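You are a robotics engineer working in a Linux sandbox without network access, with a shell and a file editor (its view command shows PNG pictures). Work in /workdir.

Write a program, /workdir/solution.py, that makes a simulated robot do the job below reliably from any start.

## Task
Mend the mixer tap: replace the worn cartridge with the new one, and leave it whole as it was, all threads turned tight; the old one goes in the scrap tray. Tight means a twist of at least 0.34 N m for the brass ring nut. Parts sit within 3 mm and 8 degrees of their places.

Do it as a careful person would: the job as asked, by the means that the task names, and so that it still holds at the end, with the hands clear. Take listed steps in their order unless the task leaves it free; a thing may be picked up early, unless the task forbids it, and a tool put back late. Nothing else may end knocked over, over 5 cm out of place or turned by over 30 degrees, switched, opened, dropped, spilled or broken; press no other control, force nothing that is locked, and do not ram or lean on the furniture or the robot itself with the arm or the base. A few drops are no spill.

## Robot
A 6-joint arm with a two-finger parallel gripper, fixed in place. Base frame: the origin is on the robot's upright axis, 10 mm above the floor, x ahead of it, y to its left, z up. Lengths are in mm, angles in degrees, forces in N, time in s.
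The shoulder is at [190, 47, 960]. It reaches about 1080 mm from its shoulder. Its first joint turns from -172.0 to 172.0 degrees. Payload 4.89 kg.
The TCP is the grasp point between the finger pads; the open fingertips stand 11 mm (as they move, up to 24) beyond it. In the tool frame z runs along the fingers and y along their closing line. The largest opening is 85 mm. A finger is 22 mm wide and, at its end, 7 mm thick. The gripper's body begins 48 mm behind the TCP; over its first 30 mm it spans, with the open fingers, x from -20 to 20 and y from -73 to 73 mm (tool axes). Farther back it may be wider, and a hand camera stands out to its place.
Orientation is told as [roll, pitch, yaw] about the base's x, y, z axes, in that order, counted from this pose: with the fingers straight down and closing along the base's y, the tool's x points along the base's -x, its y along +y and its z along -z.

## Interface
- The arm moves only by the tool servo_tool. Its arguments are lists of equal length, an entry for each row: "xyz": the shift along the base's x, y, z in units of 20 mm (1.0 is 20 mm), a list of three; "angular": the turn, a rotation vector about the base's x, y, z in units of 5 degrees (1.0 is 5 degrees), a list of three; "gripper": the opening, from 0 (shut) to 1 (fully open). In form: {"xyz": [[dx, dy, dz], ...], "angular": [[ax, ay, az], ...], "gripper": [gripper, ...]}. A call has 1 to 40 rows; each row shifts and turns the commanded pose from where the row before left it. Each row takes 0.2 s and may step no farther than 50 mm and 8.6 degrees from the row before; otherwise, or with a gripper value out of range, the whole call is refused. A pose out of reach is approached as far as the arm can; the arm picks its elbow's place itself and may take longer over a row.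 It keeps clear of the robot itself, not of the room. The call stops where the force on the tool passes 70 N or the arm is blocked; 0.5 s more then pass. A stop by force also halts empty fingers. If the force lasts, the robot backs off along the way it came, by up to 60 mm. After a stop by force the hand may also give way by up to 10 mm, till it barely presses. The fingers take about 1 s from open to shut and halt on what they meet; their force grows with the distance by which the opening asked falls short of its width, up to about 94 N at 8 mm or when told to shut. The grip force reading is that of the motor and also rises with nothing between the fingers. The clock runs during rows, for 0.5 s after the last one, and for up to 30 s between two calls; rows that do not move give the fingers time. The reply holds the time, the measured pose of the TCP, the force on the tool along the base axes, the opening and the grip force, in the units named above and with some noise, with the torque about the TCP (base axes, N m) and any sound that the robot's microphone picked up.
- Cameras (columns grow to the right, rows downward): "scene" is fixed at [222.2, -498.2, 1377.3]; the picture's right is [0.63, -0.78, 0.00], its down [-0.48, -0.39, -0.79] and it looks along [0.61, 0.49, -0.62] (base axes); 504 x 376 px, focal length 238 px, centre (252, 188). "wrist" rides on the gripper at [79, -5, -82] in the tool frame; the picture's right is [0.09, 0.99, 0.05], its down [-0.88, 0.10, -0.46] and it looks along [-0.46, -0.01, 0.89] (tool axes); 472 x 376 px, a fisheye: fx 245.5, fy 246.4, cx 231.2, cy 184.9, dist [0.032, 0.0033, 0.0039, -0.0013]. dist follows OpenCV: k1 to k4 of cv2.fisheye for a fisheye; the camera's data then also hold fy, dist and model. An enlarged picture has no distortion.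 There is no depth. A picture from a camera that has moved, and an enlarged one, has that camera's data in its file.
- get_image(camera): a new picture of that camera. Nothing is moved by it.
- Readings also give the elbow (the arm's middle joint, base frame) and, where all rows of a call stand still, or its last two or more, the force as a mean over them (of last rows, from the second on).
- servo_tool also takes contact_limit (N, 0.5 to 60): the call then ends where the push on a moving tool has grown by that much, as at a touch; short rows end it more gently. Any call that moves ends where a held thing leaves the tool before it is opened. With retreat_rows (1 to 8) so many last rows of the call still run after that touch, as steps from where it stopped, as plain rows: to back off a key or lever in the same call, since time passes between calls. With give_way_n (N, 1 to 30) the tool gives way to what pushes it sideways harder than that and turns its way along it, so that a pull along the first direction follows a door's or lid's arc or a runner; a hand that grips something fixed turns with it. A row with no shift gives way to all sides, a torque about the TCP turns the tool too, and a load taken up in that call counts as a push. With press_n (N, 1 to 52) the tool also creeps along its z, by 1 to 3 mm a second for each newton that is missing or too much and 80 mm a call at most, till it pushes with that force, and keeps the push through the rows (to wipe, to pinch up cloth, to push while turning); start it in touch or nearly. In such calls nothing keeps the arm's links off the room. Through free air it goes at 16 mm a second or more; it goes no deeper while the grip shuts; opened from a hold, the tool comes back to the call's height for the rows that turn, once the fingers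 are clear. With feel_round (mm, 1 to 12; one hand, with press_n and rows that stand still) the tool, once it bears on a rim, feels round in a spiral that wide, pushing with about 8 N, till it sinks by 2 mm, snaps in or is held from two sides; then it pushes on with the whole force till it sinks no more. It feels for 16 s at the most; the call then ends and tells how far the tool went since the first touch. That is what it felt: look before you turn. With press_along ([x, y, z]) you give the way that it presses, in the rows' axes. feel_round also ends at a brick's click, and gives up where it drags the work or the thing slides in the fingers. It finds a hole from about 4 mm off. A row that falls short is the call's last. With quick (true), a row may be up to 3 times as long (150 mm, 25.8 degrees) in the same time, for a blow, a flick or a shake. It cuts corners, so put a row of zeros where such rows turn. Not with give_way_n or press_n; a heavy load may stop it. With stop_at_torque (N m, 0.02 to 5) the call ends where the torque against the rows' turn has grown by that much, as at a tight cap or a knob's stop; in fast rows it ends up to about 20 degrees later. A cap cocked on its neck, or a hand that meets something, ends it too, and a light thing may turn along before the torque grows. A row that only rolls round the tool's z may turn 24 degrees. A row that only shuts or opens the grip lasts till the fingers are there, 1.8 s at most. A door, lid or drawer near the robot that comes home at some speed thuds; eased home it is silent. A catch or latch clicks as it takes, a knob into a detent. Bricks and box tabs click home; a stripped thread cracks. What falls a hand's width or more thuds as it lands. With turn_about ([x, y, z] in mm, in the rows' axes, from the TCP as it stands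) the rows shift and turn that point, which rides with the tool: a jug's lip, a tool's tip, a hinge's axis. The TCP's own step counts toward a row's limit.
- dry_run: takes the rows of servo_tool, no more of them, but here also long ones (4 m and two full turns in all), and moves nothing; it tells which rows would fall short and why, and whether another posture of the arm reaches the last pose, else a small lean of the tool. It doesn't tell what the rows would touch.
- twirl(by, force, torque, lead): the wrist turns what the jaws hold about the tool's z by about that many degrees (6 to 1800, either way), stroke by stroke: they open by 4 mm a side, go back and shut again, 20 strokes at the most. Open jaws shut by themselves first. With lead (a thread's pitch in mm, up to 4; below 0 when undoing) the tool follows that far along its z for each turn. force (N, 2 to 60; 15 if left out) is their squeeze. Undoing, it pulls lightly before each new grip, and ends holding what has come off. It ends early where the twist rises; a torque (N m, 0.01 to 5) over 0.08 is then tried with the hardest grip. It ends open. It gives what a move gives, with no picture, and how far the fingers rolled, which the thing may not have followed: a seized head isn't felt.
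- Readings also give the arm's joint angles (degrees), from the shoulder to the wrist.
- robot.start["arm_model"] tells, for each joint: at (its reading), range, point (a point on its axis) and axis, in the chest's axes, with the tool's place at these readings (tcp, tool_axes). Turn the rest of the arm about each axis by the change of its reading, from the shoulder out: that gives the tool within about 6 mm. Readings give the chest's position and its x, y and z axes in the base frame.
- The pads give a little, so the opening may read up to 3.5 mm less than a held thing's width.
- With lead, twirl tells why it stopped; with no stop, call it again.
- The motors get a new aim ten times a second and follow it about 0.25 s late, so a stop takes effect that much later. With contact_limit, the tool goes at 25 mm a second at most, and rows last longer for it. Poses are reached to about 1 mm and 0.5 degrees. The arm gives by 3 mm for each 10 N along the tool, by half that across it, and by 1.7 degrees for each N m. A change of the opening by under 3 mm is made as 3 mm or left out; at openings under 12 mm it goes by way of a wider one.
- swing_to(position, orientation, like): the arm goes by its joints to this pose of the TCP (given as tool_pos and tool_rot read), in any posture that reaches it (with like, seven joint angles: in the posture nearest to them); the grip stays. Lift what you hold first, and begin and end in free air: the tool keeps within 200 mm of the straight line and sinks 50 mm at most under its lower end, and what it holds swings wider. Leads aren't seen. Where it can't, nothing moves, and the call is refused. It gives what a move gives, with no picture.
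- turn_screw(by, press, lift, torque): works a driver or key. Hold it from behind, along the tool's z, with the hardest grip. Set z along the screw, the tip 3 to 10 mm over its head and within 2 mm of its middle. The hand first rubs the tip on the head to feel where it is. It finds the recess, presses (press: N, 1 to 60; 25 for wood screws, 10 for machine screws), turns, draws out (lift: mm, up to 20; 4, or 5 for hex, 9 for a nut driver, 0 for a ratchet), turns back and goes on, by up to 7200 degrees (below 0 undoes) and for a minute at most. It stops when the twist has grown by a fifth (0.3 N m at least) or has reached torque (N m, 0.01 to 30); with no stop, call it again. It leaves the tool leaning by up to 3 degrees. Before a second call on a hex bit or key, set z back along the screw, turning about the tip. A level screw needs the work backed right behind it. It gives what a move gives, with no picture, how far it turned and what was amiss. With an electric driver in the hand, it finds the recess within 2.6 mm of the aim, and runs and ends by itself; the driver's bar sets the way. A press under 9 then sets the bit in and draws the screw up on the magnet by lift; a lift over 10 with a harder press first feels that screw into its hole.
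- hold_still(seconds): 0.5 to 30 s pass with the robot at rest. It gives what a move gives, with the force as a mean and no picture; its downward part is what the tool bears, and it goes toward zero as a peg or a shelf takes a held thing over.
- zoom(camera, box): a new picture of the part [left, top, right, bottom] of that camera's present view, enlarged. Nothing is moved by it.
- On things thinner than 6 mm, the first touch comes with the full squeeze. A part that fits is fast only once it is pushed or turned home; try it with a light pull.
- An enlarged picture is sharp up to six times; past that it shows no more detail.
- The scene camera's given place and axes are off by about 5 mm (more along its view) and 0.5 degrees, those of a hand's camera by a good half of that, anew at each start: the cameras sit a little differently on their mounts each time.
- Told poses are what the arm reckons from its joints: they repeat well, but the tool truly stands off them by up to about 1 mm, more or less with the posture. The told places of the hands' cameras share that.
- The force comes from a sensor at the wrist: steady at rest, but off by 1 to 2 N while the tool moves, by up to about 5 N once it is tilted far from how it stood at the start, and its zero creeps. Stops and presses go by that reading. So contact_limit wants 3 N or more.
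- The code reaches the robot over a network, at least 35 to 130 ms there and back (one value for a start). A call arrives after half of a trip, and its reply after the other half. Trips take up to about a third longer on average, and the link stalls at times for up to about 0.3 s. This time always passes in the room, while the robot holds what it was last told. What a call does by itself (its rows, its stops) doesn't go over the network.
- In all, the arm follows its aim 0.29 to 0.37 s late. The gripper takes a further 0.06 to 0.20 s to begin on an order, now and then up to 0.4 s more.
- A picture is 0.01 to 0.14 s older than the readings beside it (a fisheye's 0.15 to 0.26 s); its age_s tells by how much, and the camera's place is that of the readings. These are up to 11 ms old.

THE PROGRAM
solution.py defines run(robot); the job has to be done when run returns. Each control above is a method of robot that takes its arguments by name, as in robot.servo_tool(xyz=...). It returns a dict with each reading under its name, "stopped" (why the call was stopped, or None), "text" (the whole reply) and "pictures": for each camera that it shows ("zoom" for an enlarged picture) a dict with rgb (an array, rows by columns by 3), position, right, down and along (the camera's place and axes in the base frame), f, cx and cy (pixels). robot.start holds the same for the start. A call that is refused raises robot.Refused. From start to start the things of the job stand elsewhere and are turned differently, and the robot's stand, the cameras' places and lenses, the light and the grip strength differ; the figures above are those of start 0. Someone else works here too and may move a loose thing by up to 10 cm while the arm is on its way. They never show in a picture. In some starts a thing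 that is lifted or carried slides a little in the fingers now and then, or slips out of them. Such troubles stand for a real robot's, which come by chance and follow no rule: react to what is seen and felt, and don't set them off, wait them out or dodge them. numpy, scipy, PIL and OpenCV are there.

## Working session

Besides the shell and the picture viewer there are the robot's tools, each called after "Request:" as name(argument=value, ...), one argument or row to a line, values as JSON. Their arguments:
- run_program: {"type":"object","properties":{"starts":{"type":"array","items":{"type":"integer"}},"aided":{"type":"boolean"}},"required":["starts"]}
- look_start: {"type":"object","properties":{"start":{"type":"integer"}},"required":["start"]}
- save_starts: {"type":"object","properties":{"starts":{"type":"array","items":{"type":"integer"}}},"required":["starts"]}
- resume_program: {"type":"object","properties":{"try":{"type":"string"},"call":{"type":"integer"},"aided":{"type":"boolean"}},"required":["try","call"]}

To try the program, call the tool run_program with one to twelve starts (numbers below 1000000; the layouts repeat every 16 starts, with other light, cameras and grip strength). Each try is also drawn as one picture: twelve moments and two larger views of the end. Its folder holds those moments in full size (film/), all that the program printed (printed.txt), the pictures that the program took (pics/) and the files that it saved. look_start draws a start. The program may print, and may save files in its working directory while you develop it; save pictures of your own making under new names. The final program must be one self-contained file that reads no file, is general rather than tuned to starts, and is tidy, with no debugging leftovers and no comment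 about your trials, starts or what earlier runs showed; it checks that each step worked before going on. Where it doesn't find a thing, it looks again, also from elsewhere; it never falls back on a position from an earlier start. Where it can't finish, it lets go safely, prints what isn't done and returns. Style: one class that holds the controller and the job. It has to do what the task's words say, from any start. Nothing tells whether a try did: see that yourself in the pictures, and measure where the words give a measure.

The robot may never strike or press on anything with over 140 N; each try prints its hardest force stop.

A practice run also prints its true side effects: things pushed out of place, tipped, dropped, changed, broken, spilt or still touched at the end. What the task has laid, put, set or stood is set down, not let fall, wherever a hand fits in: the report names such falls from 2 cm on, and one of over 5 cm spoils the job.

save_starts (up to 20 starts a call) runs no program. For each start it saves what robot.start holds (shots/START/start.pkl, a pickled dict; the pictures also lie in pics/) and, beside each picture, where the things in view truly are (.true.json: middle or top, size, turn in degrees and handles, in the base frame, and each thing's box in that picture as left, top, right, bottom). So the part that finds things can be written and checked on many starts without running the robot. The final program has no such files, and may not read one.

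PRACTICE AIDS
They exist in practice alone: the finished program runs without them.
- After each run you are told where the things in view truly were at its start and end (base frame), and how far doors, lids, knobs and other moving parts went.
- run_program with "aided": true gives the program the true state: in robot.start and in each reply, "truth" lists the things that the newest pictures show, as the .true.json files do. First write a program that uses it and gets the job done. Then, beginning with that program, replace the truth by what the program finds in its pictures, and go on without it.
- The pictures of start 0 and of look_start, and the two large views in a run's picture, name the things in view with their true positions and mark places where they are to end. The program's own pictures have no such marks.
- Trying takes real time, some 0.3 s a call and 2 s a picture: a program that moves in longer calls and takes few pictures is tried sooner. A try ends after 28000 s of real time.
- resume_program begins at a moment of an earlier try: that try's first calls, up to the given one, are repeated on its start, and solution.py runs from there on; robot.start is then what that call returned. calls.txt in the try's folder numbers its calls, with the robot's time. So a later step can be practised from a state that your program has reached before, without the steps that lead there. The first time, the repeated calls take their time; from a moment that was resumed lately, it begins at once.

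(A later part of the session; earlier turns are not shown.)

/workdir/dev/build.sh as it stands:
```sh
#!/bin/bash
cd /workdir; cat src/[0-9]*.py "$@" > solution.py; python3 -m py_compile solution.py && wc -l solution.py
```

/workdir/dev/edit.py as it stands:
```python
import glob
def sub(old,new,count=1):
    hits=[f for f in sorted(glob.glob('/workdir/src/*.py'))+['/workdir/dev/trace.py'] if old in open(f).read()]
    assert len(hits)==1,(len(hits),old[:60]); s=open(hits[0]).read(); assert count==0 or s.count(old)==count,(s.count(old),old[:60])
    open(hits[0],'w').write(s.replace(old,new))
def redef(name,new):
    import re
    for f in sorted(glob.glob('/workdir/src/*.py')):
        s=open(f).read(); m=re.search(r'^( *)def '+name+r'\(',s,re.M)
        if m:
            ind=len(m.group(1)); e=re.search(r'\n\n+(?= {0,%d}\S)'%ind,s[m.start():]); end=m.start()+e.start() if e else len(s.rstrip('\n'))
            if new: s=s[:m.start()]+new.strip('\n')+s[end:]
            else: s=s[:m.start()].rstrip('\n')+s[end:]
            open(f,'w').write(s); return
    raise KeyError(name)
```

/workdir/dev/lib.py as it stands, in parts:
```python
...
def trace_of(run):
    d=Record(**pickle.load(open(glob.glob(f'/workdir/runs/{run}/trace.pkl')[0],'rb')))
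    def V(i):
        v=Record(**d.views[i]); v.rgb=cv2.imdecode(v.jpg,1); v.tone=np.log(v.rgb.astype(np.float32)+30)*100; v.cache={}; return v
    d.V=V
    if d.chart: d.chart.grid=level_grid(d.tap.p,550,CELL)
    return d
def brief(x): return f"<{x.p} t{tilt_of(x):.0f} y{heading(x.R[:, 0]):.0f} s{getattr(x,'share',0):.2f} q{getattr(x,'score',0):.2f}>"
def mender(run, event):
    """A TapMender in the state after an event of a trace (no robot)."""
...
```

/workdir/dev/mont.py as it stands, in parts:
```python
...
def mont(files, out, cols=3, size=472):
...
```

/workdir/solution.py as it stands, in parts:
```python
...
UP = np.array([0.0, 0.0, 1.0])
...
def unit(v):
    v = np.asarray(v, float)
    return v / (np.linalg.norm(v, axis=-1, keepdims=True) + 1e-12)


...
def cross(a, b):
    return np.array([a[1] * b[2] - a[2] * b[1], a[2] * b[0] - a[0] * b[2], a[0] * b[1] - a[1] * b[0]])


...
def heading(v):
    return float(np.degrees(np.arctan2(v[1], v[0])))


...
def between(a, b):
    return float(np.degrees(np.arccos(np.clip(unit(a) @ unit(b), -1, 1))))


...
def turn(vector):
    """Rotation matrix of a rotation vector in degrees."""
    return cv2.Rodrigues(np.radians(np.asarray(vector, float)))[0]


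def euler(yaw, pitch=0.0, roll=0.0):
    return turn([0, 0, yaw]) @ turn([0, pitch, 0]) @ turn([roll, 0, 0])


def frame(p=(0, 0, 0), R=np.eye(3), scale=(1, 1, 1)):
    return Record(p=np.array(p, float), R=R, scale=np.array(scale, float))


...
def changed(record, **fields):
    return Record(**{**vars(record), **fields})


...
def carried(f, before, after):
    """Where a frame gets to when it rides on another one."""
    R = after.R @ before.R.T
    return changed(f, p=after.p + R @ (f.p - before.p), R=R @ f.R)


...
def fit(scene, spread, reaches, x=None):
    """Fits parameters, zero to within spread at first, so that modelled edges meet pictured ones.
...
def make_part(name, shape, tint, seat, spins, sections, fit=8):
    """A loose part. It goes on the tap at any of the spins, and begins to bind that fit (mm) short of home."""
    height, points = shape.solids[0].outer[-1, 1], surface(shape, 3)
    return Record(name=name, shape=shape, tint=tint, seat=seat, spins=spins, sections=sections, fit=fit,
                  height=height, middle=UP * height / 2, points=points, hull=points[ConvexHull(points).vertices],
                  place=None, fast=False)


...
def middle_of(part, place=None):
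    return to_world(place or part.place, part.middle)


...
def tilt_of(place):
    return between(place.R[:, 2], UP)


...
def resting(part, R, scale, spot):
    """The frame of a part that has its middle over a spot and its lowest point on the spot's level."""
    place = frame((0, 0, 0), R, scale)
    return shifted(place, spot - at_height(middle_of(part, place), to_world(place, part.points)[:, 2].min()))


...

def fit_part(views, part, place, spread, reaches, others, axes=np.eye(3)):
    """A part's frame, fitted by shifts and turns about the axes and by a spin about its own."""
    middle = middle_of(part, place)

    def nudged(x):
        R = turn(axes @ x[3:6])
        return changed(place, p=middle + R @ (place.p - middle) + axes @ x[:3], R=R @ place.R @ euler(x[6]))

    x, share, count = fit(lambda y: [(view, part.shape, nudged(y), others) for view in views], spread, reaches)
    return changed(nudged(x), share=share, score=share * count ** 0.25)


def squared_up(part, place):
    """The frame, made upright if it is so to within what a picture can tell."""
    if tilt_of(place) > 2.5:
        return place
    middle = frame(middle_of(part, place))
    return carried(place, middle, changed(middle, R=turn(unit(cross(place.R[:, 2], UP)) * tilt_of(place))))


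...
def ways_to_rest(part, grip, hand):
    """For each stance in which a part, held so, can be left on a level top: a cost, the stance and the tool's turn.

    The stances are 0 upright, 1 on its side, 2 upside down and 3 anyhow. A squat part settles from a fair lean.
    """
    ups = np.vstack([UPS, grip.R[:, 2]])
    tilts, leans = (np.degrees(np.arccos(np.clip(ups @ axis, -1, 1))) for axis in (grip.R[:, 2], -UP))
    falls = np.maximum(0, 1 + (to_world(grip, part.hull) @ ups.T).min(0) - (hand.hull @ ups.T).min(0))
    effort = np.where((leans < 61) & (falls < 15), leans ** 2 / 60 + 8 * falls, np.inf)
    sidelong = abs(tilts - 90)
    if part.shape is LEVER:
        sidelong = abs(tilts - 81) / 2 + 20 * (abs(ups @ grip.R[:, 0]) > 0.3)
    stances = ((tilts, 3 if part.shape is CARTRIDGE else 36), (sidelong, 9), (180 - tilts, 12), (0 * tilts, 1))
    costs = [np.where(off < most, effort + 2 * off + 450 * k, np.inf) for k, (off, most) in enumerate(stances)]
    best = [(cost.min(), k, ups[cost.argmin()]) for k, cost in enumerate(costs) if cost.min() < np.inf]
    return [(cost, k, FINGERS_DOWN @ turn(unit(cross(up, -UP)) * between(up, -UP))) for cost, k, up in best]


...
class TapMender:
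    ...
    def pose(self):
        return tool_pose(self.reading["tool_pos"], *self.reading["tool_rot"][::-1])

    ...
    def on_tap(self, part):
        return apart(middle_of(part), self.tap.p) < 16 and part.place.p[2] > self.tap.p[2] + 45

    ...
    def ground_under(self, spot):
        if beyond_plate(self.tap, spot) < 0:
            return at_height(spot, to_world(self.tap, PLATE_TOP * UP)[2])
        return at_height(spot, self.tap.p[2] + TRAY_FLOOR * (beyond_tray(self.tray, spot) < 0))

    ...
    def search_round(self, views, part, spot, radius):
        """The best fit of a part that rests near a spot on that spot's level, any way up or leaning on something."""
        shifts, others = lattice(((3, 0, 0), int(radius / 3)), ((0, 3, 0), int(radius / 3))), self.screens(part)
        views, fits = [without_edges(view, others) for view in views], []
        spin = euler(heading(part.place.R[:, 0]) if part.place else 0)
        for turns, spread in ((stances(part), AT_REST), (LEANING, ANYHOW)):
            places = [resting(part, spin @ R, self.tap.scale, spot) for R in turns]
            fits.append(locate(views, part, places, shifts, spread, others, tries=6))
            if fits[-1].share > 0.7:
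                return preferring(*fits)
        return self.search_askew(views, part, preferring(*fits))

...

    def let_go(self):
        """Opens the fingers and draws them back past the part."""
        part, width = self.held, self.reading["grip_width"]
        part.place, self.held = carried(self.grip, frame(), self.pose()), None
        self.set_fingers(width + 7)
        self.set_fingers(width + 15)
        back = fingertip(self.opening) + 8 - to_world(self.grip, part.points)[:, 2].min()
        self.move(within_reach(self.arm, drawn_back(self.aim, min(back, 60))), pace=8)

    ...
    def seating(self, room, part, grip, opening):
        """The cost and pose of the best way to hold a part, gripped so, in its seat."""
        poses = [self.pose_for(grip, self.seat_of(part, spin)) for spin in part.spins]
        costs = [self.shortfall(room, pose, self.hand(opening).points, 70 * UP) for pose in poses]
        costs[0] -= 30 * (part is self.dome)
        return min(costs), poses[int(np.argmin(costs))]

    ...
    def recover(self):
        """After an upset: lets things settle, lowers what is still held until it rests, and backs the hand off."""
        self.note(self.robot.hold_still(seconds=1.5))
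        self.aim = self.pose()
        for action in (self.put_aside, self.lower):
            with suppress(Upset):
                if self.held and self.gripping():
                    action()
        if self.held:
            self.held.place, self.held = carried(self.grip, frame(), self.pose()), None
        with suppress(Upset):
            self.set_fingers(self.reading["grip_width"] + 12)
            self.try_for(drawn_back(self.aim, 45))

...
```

```bash
cd /workdir && cat > /tmp/ed.py <<'E'
import sys; sys.path.insert(0,'/workdir/dev')
from edit import sub, redef
sub("                  place=None, fast=False)", "                  place=None, facing=0.0, fast=False)")
redef('fit_part', '''
def fit_part(views, part, place, spread, reaches, others, axes=np.eye(3)):
    """A part's frame, fitted by shifts and turns about the axes and, unless it is plain round, by a spin."""
    middle = middle_of(part, place)

    def nudged(x):
        R = turn(axes @ x[3:6])
        return changed(place, p=middle + R @ (place.p - middle) + axes @ x[:3], R=R @ place.R @ euler(x[6]))

    x, share, count = fit(lambda y: [(view, part.shape, nudged(y), others) for view in views], spread, reaches)
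    found = changed(nudged(x), share=share, score=share * count ** 0.25)
    return changed(found, R=tipping(place.R[:, 2], found.R[:, 2]) @ place.R) if len(part.spins) > 2 else found
''')
sub('''def euler(yaw, pitch=0.0, roll=0.0):''', '''def tipping(a, b):
    """The least turn that takes one direction to another."""
    return turn(unit(cross(a, b)) * between(a, b))


def euler(yaw, pitch=0.0, roll=0.0):''')
sub("changed(middle, R=turn(unit(cross(place.R[:, 2], UP)) * tilt_of(place))))", "changed(middle, R=tipping(place.R[:, 2], UP)))")
sub("FINGERS_DOWN @ turn(unit(cross(up, -UP)) * between(up, -UP)))", "FINGERS_DOWN @ tipping(up, -UP))")
sub('''        spin = euler(heading(part.place.R[:, 0]) if part.place else 0)
''', '')
sub("places = [resting(part, spin @ R, self.tap.scale, spot) for R in turns]", "places = [resting(part, euler(part.facing) @ R, self.tap.scale, spot) for R in turns]")
sub('''    def let_go(self):
        """Opens the fingers and draws them back past the part."""
        part, width = self.held, self.reading["grip_width"]
        part.place, self.held = carried(self.grip, frame(), self.pose()), None
''', '''    def leave_here(self):
        """Notes where the held part stays and which way it faces, since a round one doesn't show that."""
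        part, self.held = self.held, None
        part.place = carried(self.grip, frame(), self.pose())
        part.facing = heading(tipping(part.place.R[:, 2], UP) @ part.place.R[:, 0])

    def let_go(self):
        """Opens the fingers and draws them back past the part."""
        part, width = self.held, self.reading["grip_width"]
        self.leave_here()
''')
sub('''            self.held.place, self.held = carried(self.grip, frame(), self.pose()), None
''', '''            self.leave_here()
''')
sub("costs[0] -= 30 * (part is self.dome)", "costs[0] -= 80 * (part is self.dome)")
E
python3 /tmp/ed.py && dev/build.sh && diff /tmp/plain_037.py solution.py; awk 'length>120' solution.py | wc -l; python3 -m pyflakes solution.py 2>&1 | head
```

```text
2069 solution.py
62a63,67
> def tipping(a, b):
>     """The least turn that takes one direction to another."""
>     return turn(unit(cross(a, b)) * between(a, b))
> 
> 
934c939
<                   place=None, fast=False)
---
>                   place=None, facing=0.0, fast=False)
985c990
<     """A part's frame, fitted by shifts and turns about the axes and by a spin about its own."""
---
>     """A part's frame, fitted by shifts and turns about the axes and, unless it is plain round, by a spin."""
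993c998,999
<     return changed(nudged(x), share=share, score=share * count ** 0.25)
---
>     found = changed(nudged(x), share=share, score=share * count ** 0.25)
>     return changed(found, R=tipping(place.R[:, 2], found.R[:, 2]) @ place.R) if len(part.spins) > 2 else found
1001c1007
<     return carried(place, middle, changed(middle, R=turn(unit(cross(place.R[:, 2], UP)) * tilt_of(place))))
---
>     return carried(place, middle, changed(middle, R=tipping(place.R[:, 2], UP)))
1099c1105
<     return [(cost, k, FINGERS_DOWN @ turn(unit(cross(up, -UP)) * between(up, -UP))) for cost, k, up in best]
---
>     return [(cost, k, FINGERS_DOWN @ tipping(up, -UP)) for cost, k, up in best]
1485d1490
<         spin = euler(heading(part.place.R[:, 0]) if part.place else 0)
1487c1492
<             places = [resting(part, spin @ R, self.tap.scale, spot) for R in turns]
---
>             places = [resting(part, euler(part.facing) @ R, self.tap.scale, spot) for R in turns]
1781a1787,1792
>     def leave_here(self):
>         """Notes where the held part stays and which way it faces, since a round one doesn't show that."""
>         part, self.held = self.held, None
>         part.place = carried(self.grip, frame(), self.pose())
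>         part.facing = heading(tipping(part.place.R[:, 2], UP) @ part.place.R[:, 0])
> 
1785c1796
<         part.place, self.held = carried(self.grip, frame(), self.pose()), None
---
>         self.leave_here()
1797c1808
<         costs[0] -= 30 * (part is self.dome)
---
>         costs[0] -= 80 * (part is self.dome)
1965c1976
<             self.held.place, self.held = carried(self.grip, frame(), self.pose()), None
---
>             self.leave_here()
0
python3.13: No module named pyflakes
```

```bash
cd /workdir && python3 - <<'E'
import sys; sys.path.insert(0,'/workdir/dev')
from edit import sub
sub("costs[0] -= 80 * (part is self.dome)", "costs[0] -= 30 * (part is self.dome)")
E
dev/build.sh && cp solution.py /tmp/plain_039.py && python3 - <<'E'
import sys; sys.path.insert(0,'/workdir/dev')
from lib import *
for a in (UP,-UP,unit([1,2,3])): print(tipping(a,UP)@a)
d=trace_of('030_start81')
for i,e in enumerate(d.events):
    if e['kind']=='inspect' and e['part'] in('dome','lever','ring nut') and e['result'] is True:
        m,_=mender('030_start81',i); p=[p for p in m.parts if p.name==e['part']][0]
        if m.on_tap(p): continue
        p.facing=37.0
        r=m.search_round([d.V(k) for k in e['views']],p,m.ground_under(middle_of(p)),24)
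        print(p.name,brief(e['place']),brief(r))
E
```

```text
2069 solution.py
[0. 0. 1.]
[ 0.  0. -1.]
[-0. -0.  1.]
lever <[ 746.9 -396.1  672.5] t0 y0 s0.78 q3.38> <[ 747.  -396.1  672.5] t0 y0 s0.79 q3.44>
dome <[ 742.3 -171.6  672.1] t0 y1 s0.90 q3.97> <[ 742.4 -171.7  672.1] t0 y37 s0.91 q3.99>
ring nut <[ 854.4 -171.4  672.7] t0 y145 s0.81 q3.47> <[ 854.5 -171.5  672.6] t1 y37 s0.83 q3.54>
ring nut <[ 854.2 -171.2  673. ] t0 y146 s0.81 q3.46> <[ 854.2 -171.2  673. ] t0 y37 s0.80 q3.41>
dome <[ 742.2 -171.6  672.2] t0 y1 s0.91 q3.98> <[ 742.3 -171.7  672.2] t0 y37 s0.91 q4.01>
dome <[ 841.8 -173.5  672.2] t0 y0 s0.91 q4.00> <[ 841.9 -173.5  672.2] t0 y37 s0.92 q4.05>
lever <[ 747.  -396.1  672.7] t0 y0 s0.77 q3.35> <[ 747.  -396.1  672.7] t0 y0 s0.78 q3.38>
```

Request:
run_program(
  starts=[144,371],
)

```text
start 144: the program ran to its end; ended at 831 s after 404 calls; force stops 0; side effects: none; picture: runs/039_start144/film.png
truly, at the start (base frame, mm): new cartridge middle [933.0, -264.0, 788.0], turned -32.0 degrees; chrome dome middle [888.0, -180.0, 844.0], turned -86.0 degrees; tap lever middle [857.0, -182.0, 883.0], turned -86.0 degrees; scrap top [815.0, 5.0, 756.0], turned -78.0 degrees; curl shampoo bottle middle [724.0, -268.0, 840.0], turned 7.0 degrees
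truly, at the end (base frame, mm): chrome dome middle [888.0, -180.0, 844.0], turned -86.0 degrees; tap lever middle [857.0, -182.0, 883.0], turned -87.0 degrees; worn cartridge middle [818.0, 6.0, 792.0], turned -74.0 degrees; scrap top [815.0, 5.0, 756.0], turned -78.0 degrees; curl shampoo bottle middle [724.0, -268.0, 840.0], turned 7.0 degrees; scrap tray middle [815.0, 5.0, 766.0], turned -78.0 degrees; leaflet middle [1138.0, -81.0, 870.0], turned -93.0 degrees
The tap is mended.

start 371: the program ran to its end; ended at 926 s after 449 calls; force stops 0; side effects: none; picture: runs/039_start371/film.png
truly, at the start (base frame, mm): new cartridge middle [28.0, -814.0, 872.0], turned 175.0 degrees; chrome dome middle [195.0, -736.0, 934.0], turned -140.0 degrees; tap lever middle [173.0, -710.0, 978.0], turned -140.0 degrees; scrap top [405.0, -557.0, 836.0], turned -180.0 degrees
truly, at the end (base frame, mm): chrome dome middle [195.0, -736.0, 934.0], turned -140.0 degrees; tap lever middle [174.0, -709.0, 978.0], turned -143.0 degrees; worn cartridge middle [409.0, -555.0, 876.0], turned -136.0 degrees; scrap top [405.0, -557.0, 836.0], turned -180.0 degrees; leaflet middle [336.0, -908.0, 978.0], turned -140.0 degrees; scrap tray middle [405.0, -557.0, 847.0], turned -180.0 degrees
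The tap is mended.
```

Request:
run_program(
  starts=[2004,2005,2006,2007,2008,2009,2010,2011,2012,2013,2014,2015],
)

```text
start 2004: the program ran to its end; ended at 1065 s after 498 calls; force stops 0; side effects: none; picture: runs/040_start2004/film.png
truly, at the start (base frame, mm): new cartridge middle [708.0, 91.0, 692.0], turned -11.0 degrees; chrome dome middle [667.0, 307.0, 751.0], turned -47.0 degrees; tap lever middle [644.0, 286.0, 793.0], turned -47.0 degrees; scrap top [482.0, 443.0, 658.0], turned -35.0 degrees; scrap tray middle [482.0, 443.0, 667.0], turned -35.0 degrees
truly, at the end (base frame, mm): chrome dome middle [667.0, 307.0, 751.0], turned -47.0 degrees; tap lever middle [644.0, 286.0, 793.0], turned -47.0 degrees; worn cartridge middle [482.0, 447.0, 696.0], turned -45.0 degrees; scrap top [482.0, 443.0, 658.0], turned -35.0 degrees; tropical insect spray can middle [789.0, 209.0, 724.0], turned 17.0 degrees; scrap tray middle [482.0, 443.0, 667.0], turned -35.0 degrees; leaflet middle [909.0, 390.0, 776.0], turned -38.0 degrees
The tap is mended.

start 2005: the program ran to its end; ended at 980 s after 443 calls; force stops 0; side effects: none; picture: runs/040_start2005/film.png
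truly, at the start (base frame, mm): new cartridge middle [978.0, -161.0, 682.0], turned -79.0 degrees; chrome dome middle [851.0, -225.0, 737.0], turned -91.0 degrees; tap lever middle [822.0, -225.0, 776.0], turned -91.0 degrees; scrap top [886.0, -11.0, 650.0], turned -68.0 degrees
truly, at the end (base frame, mm): chrome dome middle [851.0, -225.0, 737.0], turned -91.0 degrees; tap lever middle [822.0, -225.0, 776.0], turned -91.0 degrees; worn cartridge middle [888.0, -9.0, 686.0], turned -75.0 degrees; scrap top [886.0, -11.0, 650.0], turned -68.0 degrees; scrap tray middle [886.0, -11.0, 660.0], turned -68.0 degrees; leaflet middle [1122.0, -225.0, 769.0], turned -95.0 degrees
Trying again: stopped in row 8: the held thing left the tool; the commanded pose is now the measured one
The tap is mended.

start 2006: the program ran to its end; ended at 832 s after 394 calls; force stops 0; side effects: none; picture: runs/040_start2006/film.png
truly, at the start (base frame, mm): new cartridge middle [835.0, -343.0, 869.0], turned -45.0 degrees; chrome dome middle [824.0, -214.0, 932.0], turned -90.0 degrees; tap lever middle [790.0, -214.0, 973.0], turned -90.0 degrees; scrap top [826.0, -1.0, 834.0], turned -102.0 degrees
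truly, at the end (base frame, mm): chrome dome middle [824.0, -214.0, 930.0], turned -91.0 degrees; tap lever middle [790.0, -213.0, 973.0], turned -91.0 degrees; worn cartridge middle [830.0, -1.0, 873.0], turned -88.0 degrees; scrap top [826.0, -2.0, 834.0], turned -102.0 degrees; scrap tray middle [826.0, -2.0, 844.0], turned -102.0 degrees; leaflet middle [1121.0, -154.0, 973.0], turned -81.0 degrees
The tap is mended.

start 2007: the program ran to its end; ended at 802 s after 394 calls; force stops 0; side effects: none; picture: runs/040_start2007/film.png
truly, at the start (base frame, mm): new cartridge middle [682.0, -378.0, 722.0], turned 136.0 degrees; chrome dome middle [791.0, -218.0, 779.0], turned -89.0 degrees; tap lever middle [761.0, -218.0, 819.0], turned -89.0 degrees; scrap top [780.0, 8.0, 689.0], turned -112.0 degrees
truly, at the end (base frame, mm): chrome dome middle [791.0, -218.0, 779.0], turned -89.0 degrees; tap lever middle [761.0, -218.0, 819.0], turned -90.0 degrees; worn cartridge middle [780.0, 10.0, 726.0], turned -88.0 degrees; scrap top [780.0, 8.0, 689.0], turned -112.0 degrees; leaflet middle [984.0, -285.0, 820.0], turned -99.0 degrees; scrap tray middle [780.0, 8.0, 699.0], turned -112.0 degrees
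The tap is mended.

start 2008: the program ran to its end; ended at 838 s after 409 calls; force stops 0; side effects: none; picture: runs/040_start2008/film.png
truly, at the start (base frame, mm): new cartridge middle [856.0, -470.0, 798.0], turned 158.0 degrees; chrome dome middle [821.0, -303.0, 851.0], turned -93.0 degrees; tap lever middle [792.0, -302.0, 888.0], turned -93.0 degrees; scrap top [741.0, -24.0, 768.0], turned -56.0 degrees
truly, at the end (base frame, mm): chrome dome middle [821.0, -303.0, 851.0], turned -93.0 degrees; tap lever middle [792.0, -301.0, 888.0], turned -95.0 degrees; worn cartridge middle [743.0, -23.0, 802.0], turned -76.0 degrees; scrap top [741.0, -24.0, 768.0], turned -56.0 degrees; scrap tray middle [741.0, -24.0, 778.0], turned -56.0 degrees; leaflet middle [1111.0, -301.0, 888.0], turned -80.0 degrees
The tap is mended.

start 2009: the program ran to its end; ended at 808 s after 393 calls; force stops 0; side effects: none; picture: runs/040_start2009/film.png
truly, at the start (base frame, mm): new cartridge middle [715.0, -322.0, 676.0], turned -92.0 degrees; chrome dome middle [814.0, -216.0, 731.0], turned -85.0 degrees; tap lever middle [783.0, -219.0, 770.0], turned -85.0 degrees; scrap top [789.0, 45.0, 644.0], turned -99.0 degrees
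truly, at the end (base frame, mm): chrome dome middle [814.0, -216.0, 731.0], turned -85.0 degrees; tap lever middle [783.0, -219.0, 770.0], turned -84.0 degrees; worn cartridge middle [789.0, 48.0, 679.0], turned -90.0 degrees; scrap top [789.0, 45.0, 644.0], turned -99.0 degrees; tropical insect spray can middle [648.0, -161.0, 709.0], turned 37.0 degrees; scrap tray middle [789.0, 45.0, 653.0], turned -99.0 degrees; leaflet middle [1081.0, -164.0, 755.0], turned -87.0 degrees
The tap is mended.

start 2010: the program ran to its end; ended at 776 s after 371 calls; force stops 0; side effects: none; picture: runs/040_start2010/film.png
truly, at the start (base frame, mm): new cartridge middle [848.0, -200.0, 693.0], turned -166.0 degrees; chrome dome middle [793.0, -102.0, 747.0], turned -87.0 degrees; tap lever middle [762.0, -104.0, 786.0], turned -87.0 degrees; scrap top [630.0, 16.0, 662.0], turned -87.0 degrees; scrap tray middle [630.0, 16.0, 672.0], turned -87.0 degrees; warm light bulb box middle [770.0, -345.0, 707.0], turned -115.0 degrees
truly, at the end (base frame, mm): chrome dome middle [793.0, -102.0, 747.0], turned -91.0 degrees; tap lever middle [762.0, -103.0, 786.0], turned -88.0 degrees; worn cartridge middle [630.0, 16.0, 697.0], turned -123.0 degrees; scrap top [630.0, 16.0, 662.0], turned -87.0 degrees; scrap tray middle [630.0, 16.0, 672.0], turned -87.0 degrees; warm light bulb box middle [770.0, -345.0, 707.0], turned -115.0 degrees; leaflet middle [1036.0, -124.0, 777.0], turned -101.0 degrees
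The tap is mended.

start 2011: the program ran to its end; ended at 930 s after 445 calls; force stops 0; side effects: none; picture: runs/040_start2011/film.png
truly, at the start (base frame, mm): new cartridge middle [785.0, -380.0, 819.0], turned 99.0 degrees; chrome dome middle [821.0, -234.0, 879.0], turned -93.0 degrees; tap lever middle [788.0, -232.0, 922.0], turned -93.0 degrees; scrap top [716.0, 47.0, 784.0], turned -48.0 degrees
truly, at the end (base frame, mm): chrome dome middle [821.0, -234.0, 879.0], turned -95.0 degrees; tap lever middle [788.0, -232.0, 922.0], turned -94.0 degrees; worn cartridge middle [719.0, 49.0, 823.0], turned -90.0 degrees; scrap top [716.0, 47.0, 784.0], turned -48.0 degrees; scrap tray middle [716.0, 47.0, 794.0], turned -48.0 degrees
Trying again: the ring nut has been moved
The tap is mended.

start 2012: the program ran to its end; ended at 868 s after 395 calls; force stops 0; side effects: none; picture: runs/040_start2012/film.png
truly, at the start (base frame, mm): new cartridge middle [816.0, -419.0, 843.0], turned 163.0 degrees; chrome dome middle [788.0, -321.0, 903.0], turned -86.0 degrees; tap lever middle [755.0, -324.0, 945.0], turned -86.0 degrees; scrap top [766.0, -77.0, 809.0], turned -109.0 degrees
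truly, at the end (base frame, mm): chrome dome middle [788.0, -321.0, 903.0], turned -86.0 degrees; tap lever middle [755.0, -323.0, 945.0], turned -86.0 degrees; worn cartridge middle [768.0, -74.0, 847.0], turned -76.0 degrees; scrap top [766.0, -77.0, 809.0], turned -109.0 degrees; scrap tray middle [766.0, -77.0, 820.0], turned -109.0 degrees; leaflet middle [1037.0, -250.0, 953.0], turned -93.0 degrees; hair dye box middle [716.0, -603.0, 893.0], turned 44.0 degrees
The tap is mended.

start 2013: the program ran to its end; ended at 1091 s after 480 calls; force stops 0; side effects: none; picture: runs/040_start2013/film.png
truly, at the start (base frame, mm): new cartridge middle [453.0, -509.0, 764.0], turned -58.0 degrees; chrome dome middle [689.0, -446.0, 820.0], turned -174.0 degrees; tap lever middle [686.0, -415.0, 860.0], turned -174.0 degrees; scrap top [854.0, -346.0, 732.0], turned -150.0 degrees; sage refill soap bottle middle [403.0, -298.0, 830.0], turned 48.0 degrees
truly, at the end (base frame, mm): chrome dome middle [689.0, -446.0, 820.0], turned -174.0 degrees; tap lever middle [686.0, -415.0, 860.0], turned -174.0 degrees; worn cartridge middle [858.0, -347.0, 768.0], turned -74.0 degrees; scrap top [854.0, -346.0, 732.0], turned -150.0 degrees; sage refill soap bottle middle [403.0, -298.0, 830.0], turned 48.0 degrees; leaflet middle [626.0, -677.0, 854.0], turned 174.0 degrees; scrap tray middle [854.0, -346.0, 742.0], turned -150.0 degrees
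Trying again: stopped in row 8: the held thing left the tool; the commanded pose is now the measured one
Trying again: stopped in row 5: the held thing left the tool; the commanded pose is now the measured one
Trying again: stopped in row 4: the held thing left the tool; the commanded pose is now the measured one
The tap is mended.

start 2014: the program ran to its end; ended at 861 s after 411 calls; force stops 0; side effects: none; picture: runs/040_start2014/film.png
truly, at the start (base frame, mm): new cartridge middle [606.0, -545.0, 754.0], turned -12.0 degrees; chrome dome middle [722.0, -296.0, 806.0], turned -90.0 degrees; tap lever middle [692.0, -296.0, 842.0], turned -90.0 degrees; scrap top [613.0, -169.0, 725.0], turned -71.0 degrees; scrap tray middle [613.0, -169.0, 735.0], turned -71.0 degrees; enamel toothpaste tube middle [694.0, -438.0, 796.0], turned -22.0 degrees
truly, at the end (base frame, mm): chrome dome middle [722.0, -296.0, 806.0], turned -90.0 degrees; tap lever middle [692.0, -296.0, 842.0], turned -91.0 degrees; worn cartridge middle [613.0, -168.0, 758.0], turned -57.0 degrees; scrap top [613.0, -169.0, 725.0], turned -71.0 degrees; enamel toothpaste tube middle [694.0, -438.0, 796.0], turned -22.0 degrees; scrap tray middle [613.0, -169.0, 735.0], turned -71.0 degrees; mint foot cream tube middle [756.0, -529.0, 782.0], turned 173.0 degrees; leaflet middle [1006.0, -278.0, 851.0], turned -99.0 degrees
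Trying again: the ring nut has been moved
The tap is mended.

start 2015: the program ran to its end; ended at 797 s after 382 calls; force stops 0; side effects: none; picture: runs/040_start2015/film.png
truly, at the start (base frame, mm): new cartridge middle [774.0, -302.0, 720.0], turned 25.0 degrees; chrome dome middle [771.0, -157.0, 776.0], turned -87.0 degrees; tap lever middle [739.0, -159.0, 815.0], turned -87.0 degrees; scrap top [711.0, 86.0, 689.0], turned -68.0 degrees
truly, at the end (base frame, mm): chrome dome middle [771.0, -157.0, 776.0], turned -87.0 degrees; tap lever middle [739.0, -159.0, 815.0], turned -88.0 degrees; worn cartridge middle [713.0, 89.0, 724.0], turned -90.0 degrees; scrap top [711.0, 86.0, 689.0], turned -68.0 degrees; scrap tray middle [711.0, 86.0, 698.0], turned -68.0 degrees; leaflet middle [1012.0, -157.0, 809.0], turned -104.0 degrees
The tap is mended.
```

```bash
cd /workdir; cmp solution.py /tmp/plain_039.py && cmp solution.py runs/040_start2015/solution.py && echo same; grep -n -i -E "truth|open\(|pickle|imwrite|debug|start [0-9]|run 0" solution.py; grep -n "#" solution.py | cut -c1-130; cat > /tmp/ends.py <<'E'
import sys,glob,cv2
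sys.path.insert(0,'dev'); from mont import mont
ims=[]
for d in sorted(glob.glob('runs/040_start*')):
    im=cv2.imread(d+'/film.png')[600:,700:1220].copy(); cv2.putText(im,d[-4:],(10,30),0,1,(0,255,0),2); ims.append(im)
mont(ims,'/tmp/ends.png',4,400)
E
python3 /tmp/ends.py
```

```text
same
23:# ---------------------------------------------------------------- geometry
113:# ------------------------------------------------------------------ shapes
114:# A shape is a set of solids (turned or convex) with the edges that show on them.
220:# The tap's parts at their nominal size. Origin: the middle of the underside; z: up the tap's axis;
221:# x: away from the spout. Their true width and height scales are measured in the survey.
298:# --------------------------------------------------------------------- arm
391:# ---------------------------------------------------------------- pictures
597:# --------------------------------------------------------- finding the tap
690:# ----------------------------------------------- the table and its clutter
804:# -------------------------------------------------------- room for the arm
883:# ----------------------------------------------------------------- the tray
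920:# ------------------------------------------------ finding and grasping parts
922:# Tints: the ranges of red and of blue over green, as 100 times the logarithm of the ratio.
1119:# ------------------------------------------------------------------ the job
1159:    # Moving
1279:    # Looking
1325:    # Getting to know the workplace
1462:    # Finding parts
1574:    # Picking up and setting down
1802:    # Work at the tap
1956:    # The steps
```

View /tmp/ends.png

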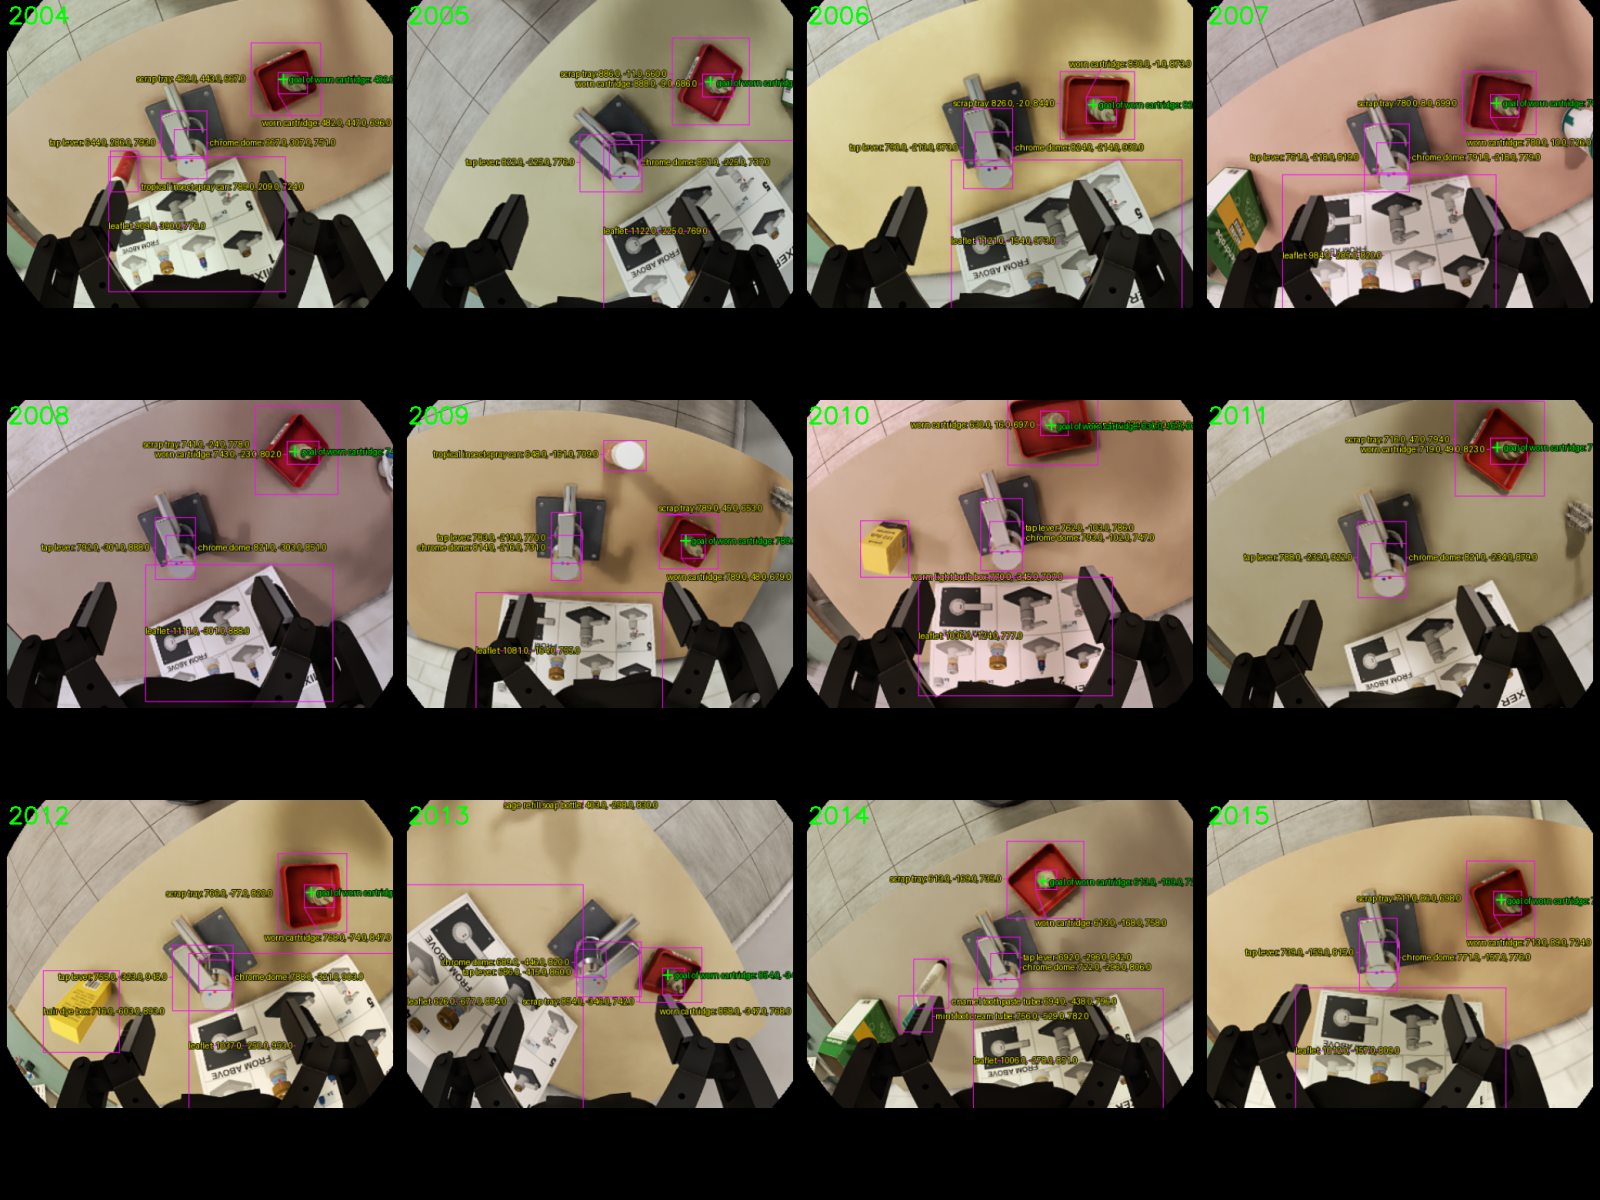

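View /workdir/runs/040_start2013/film.png

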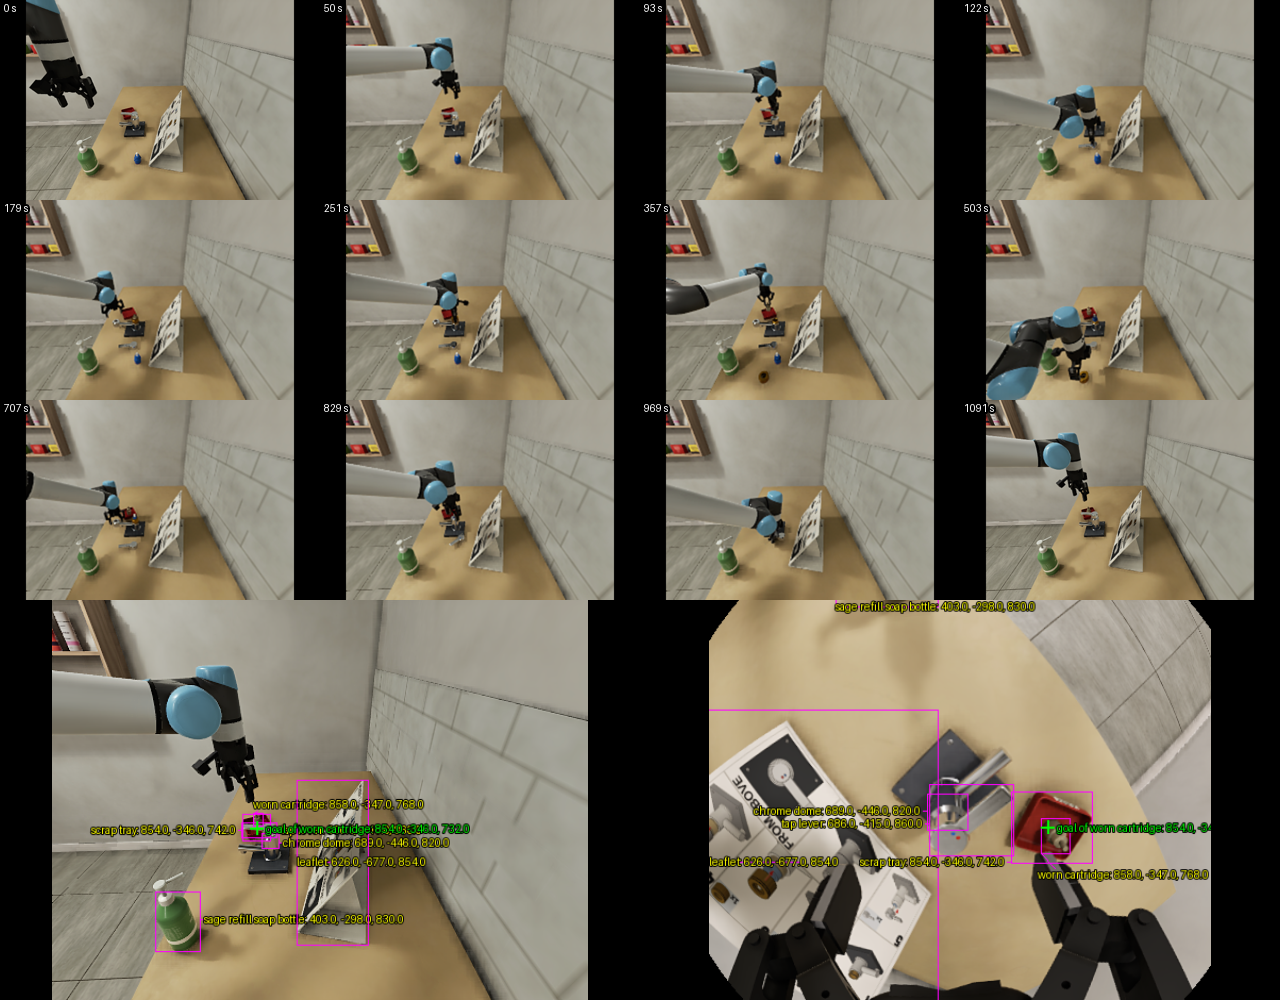

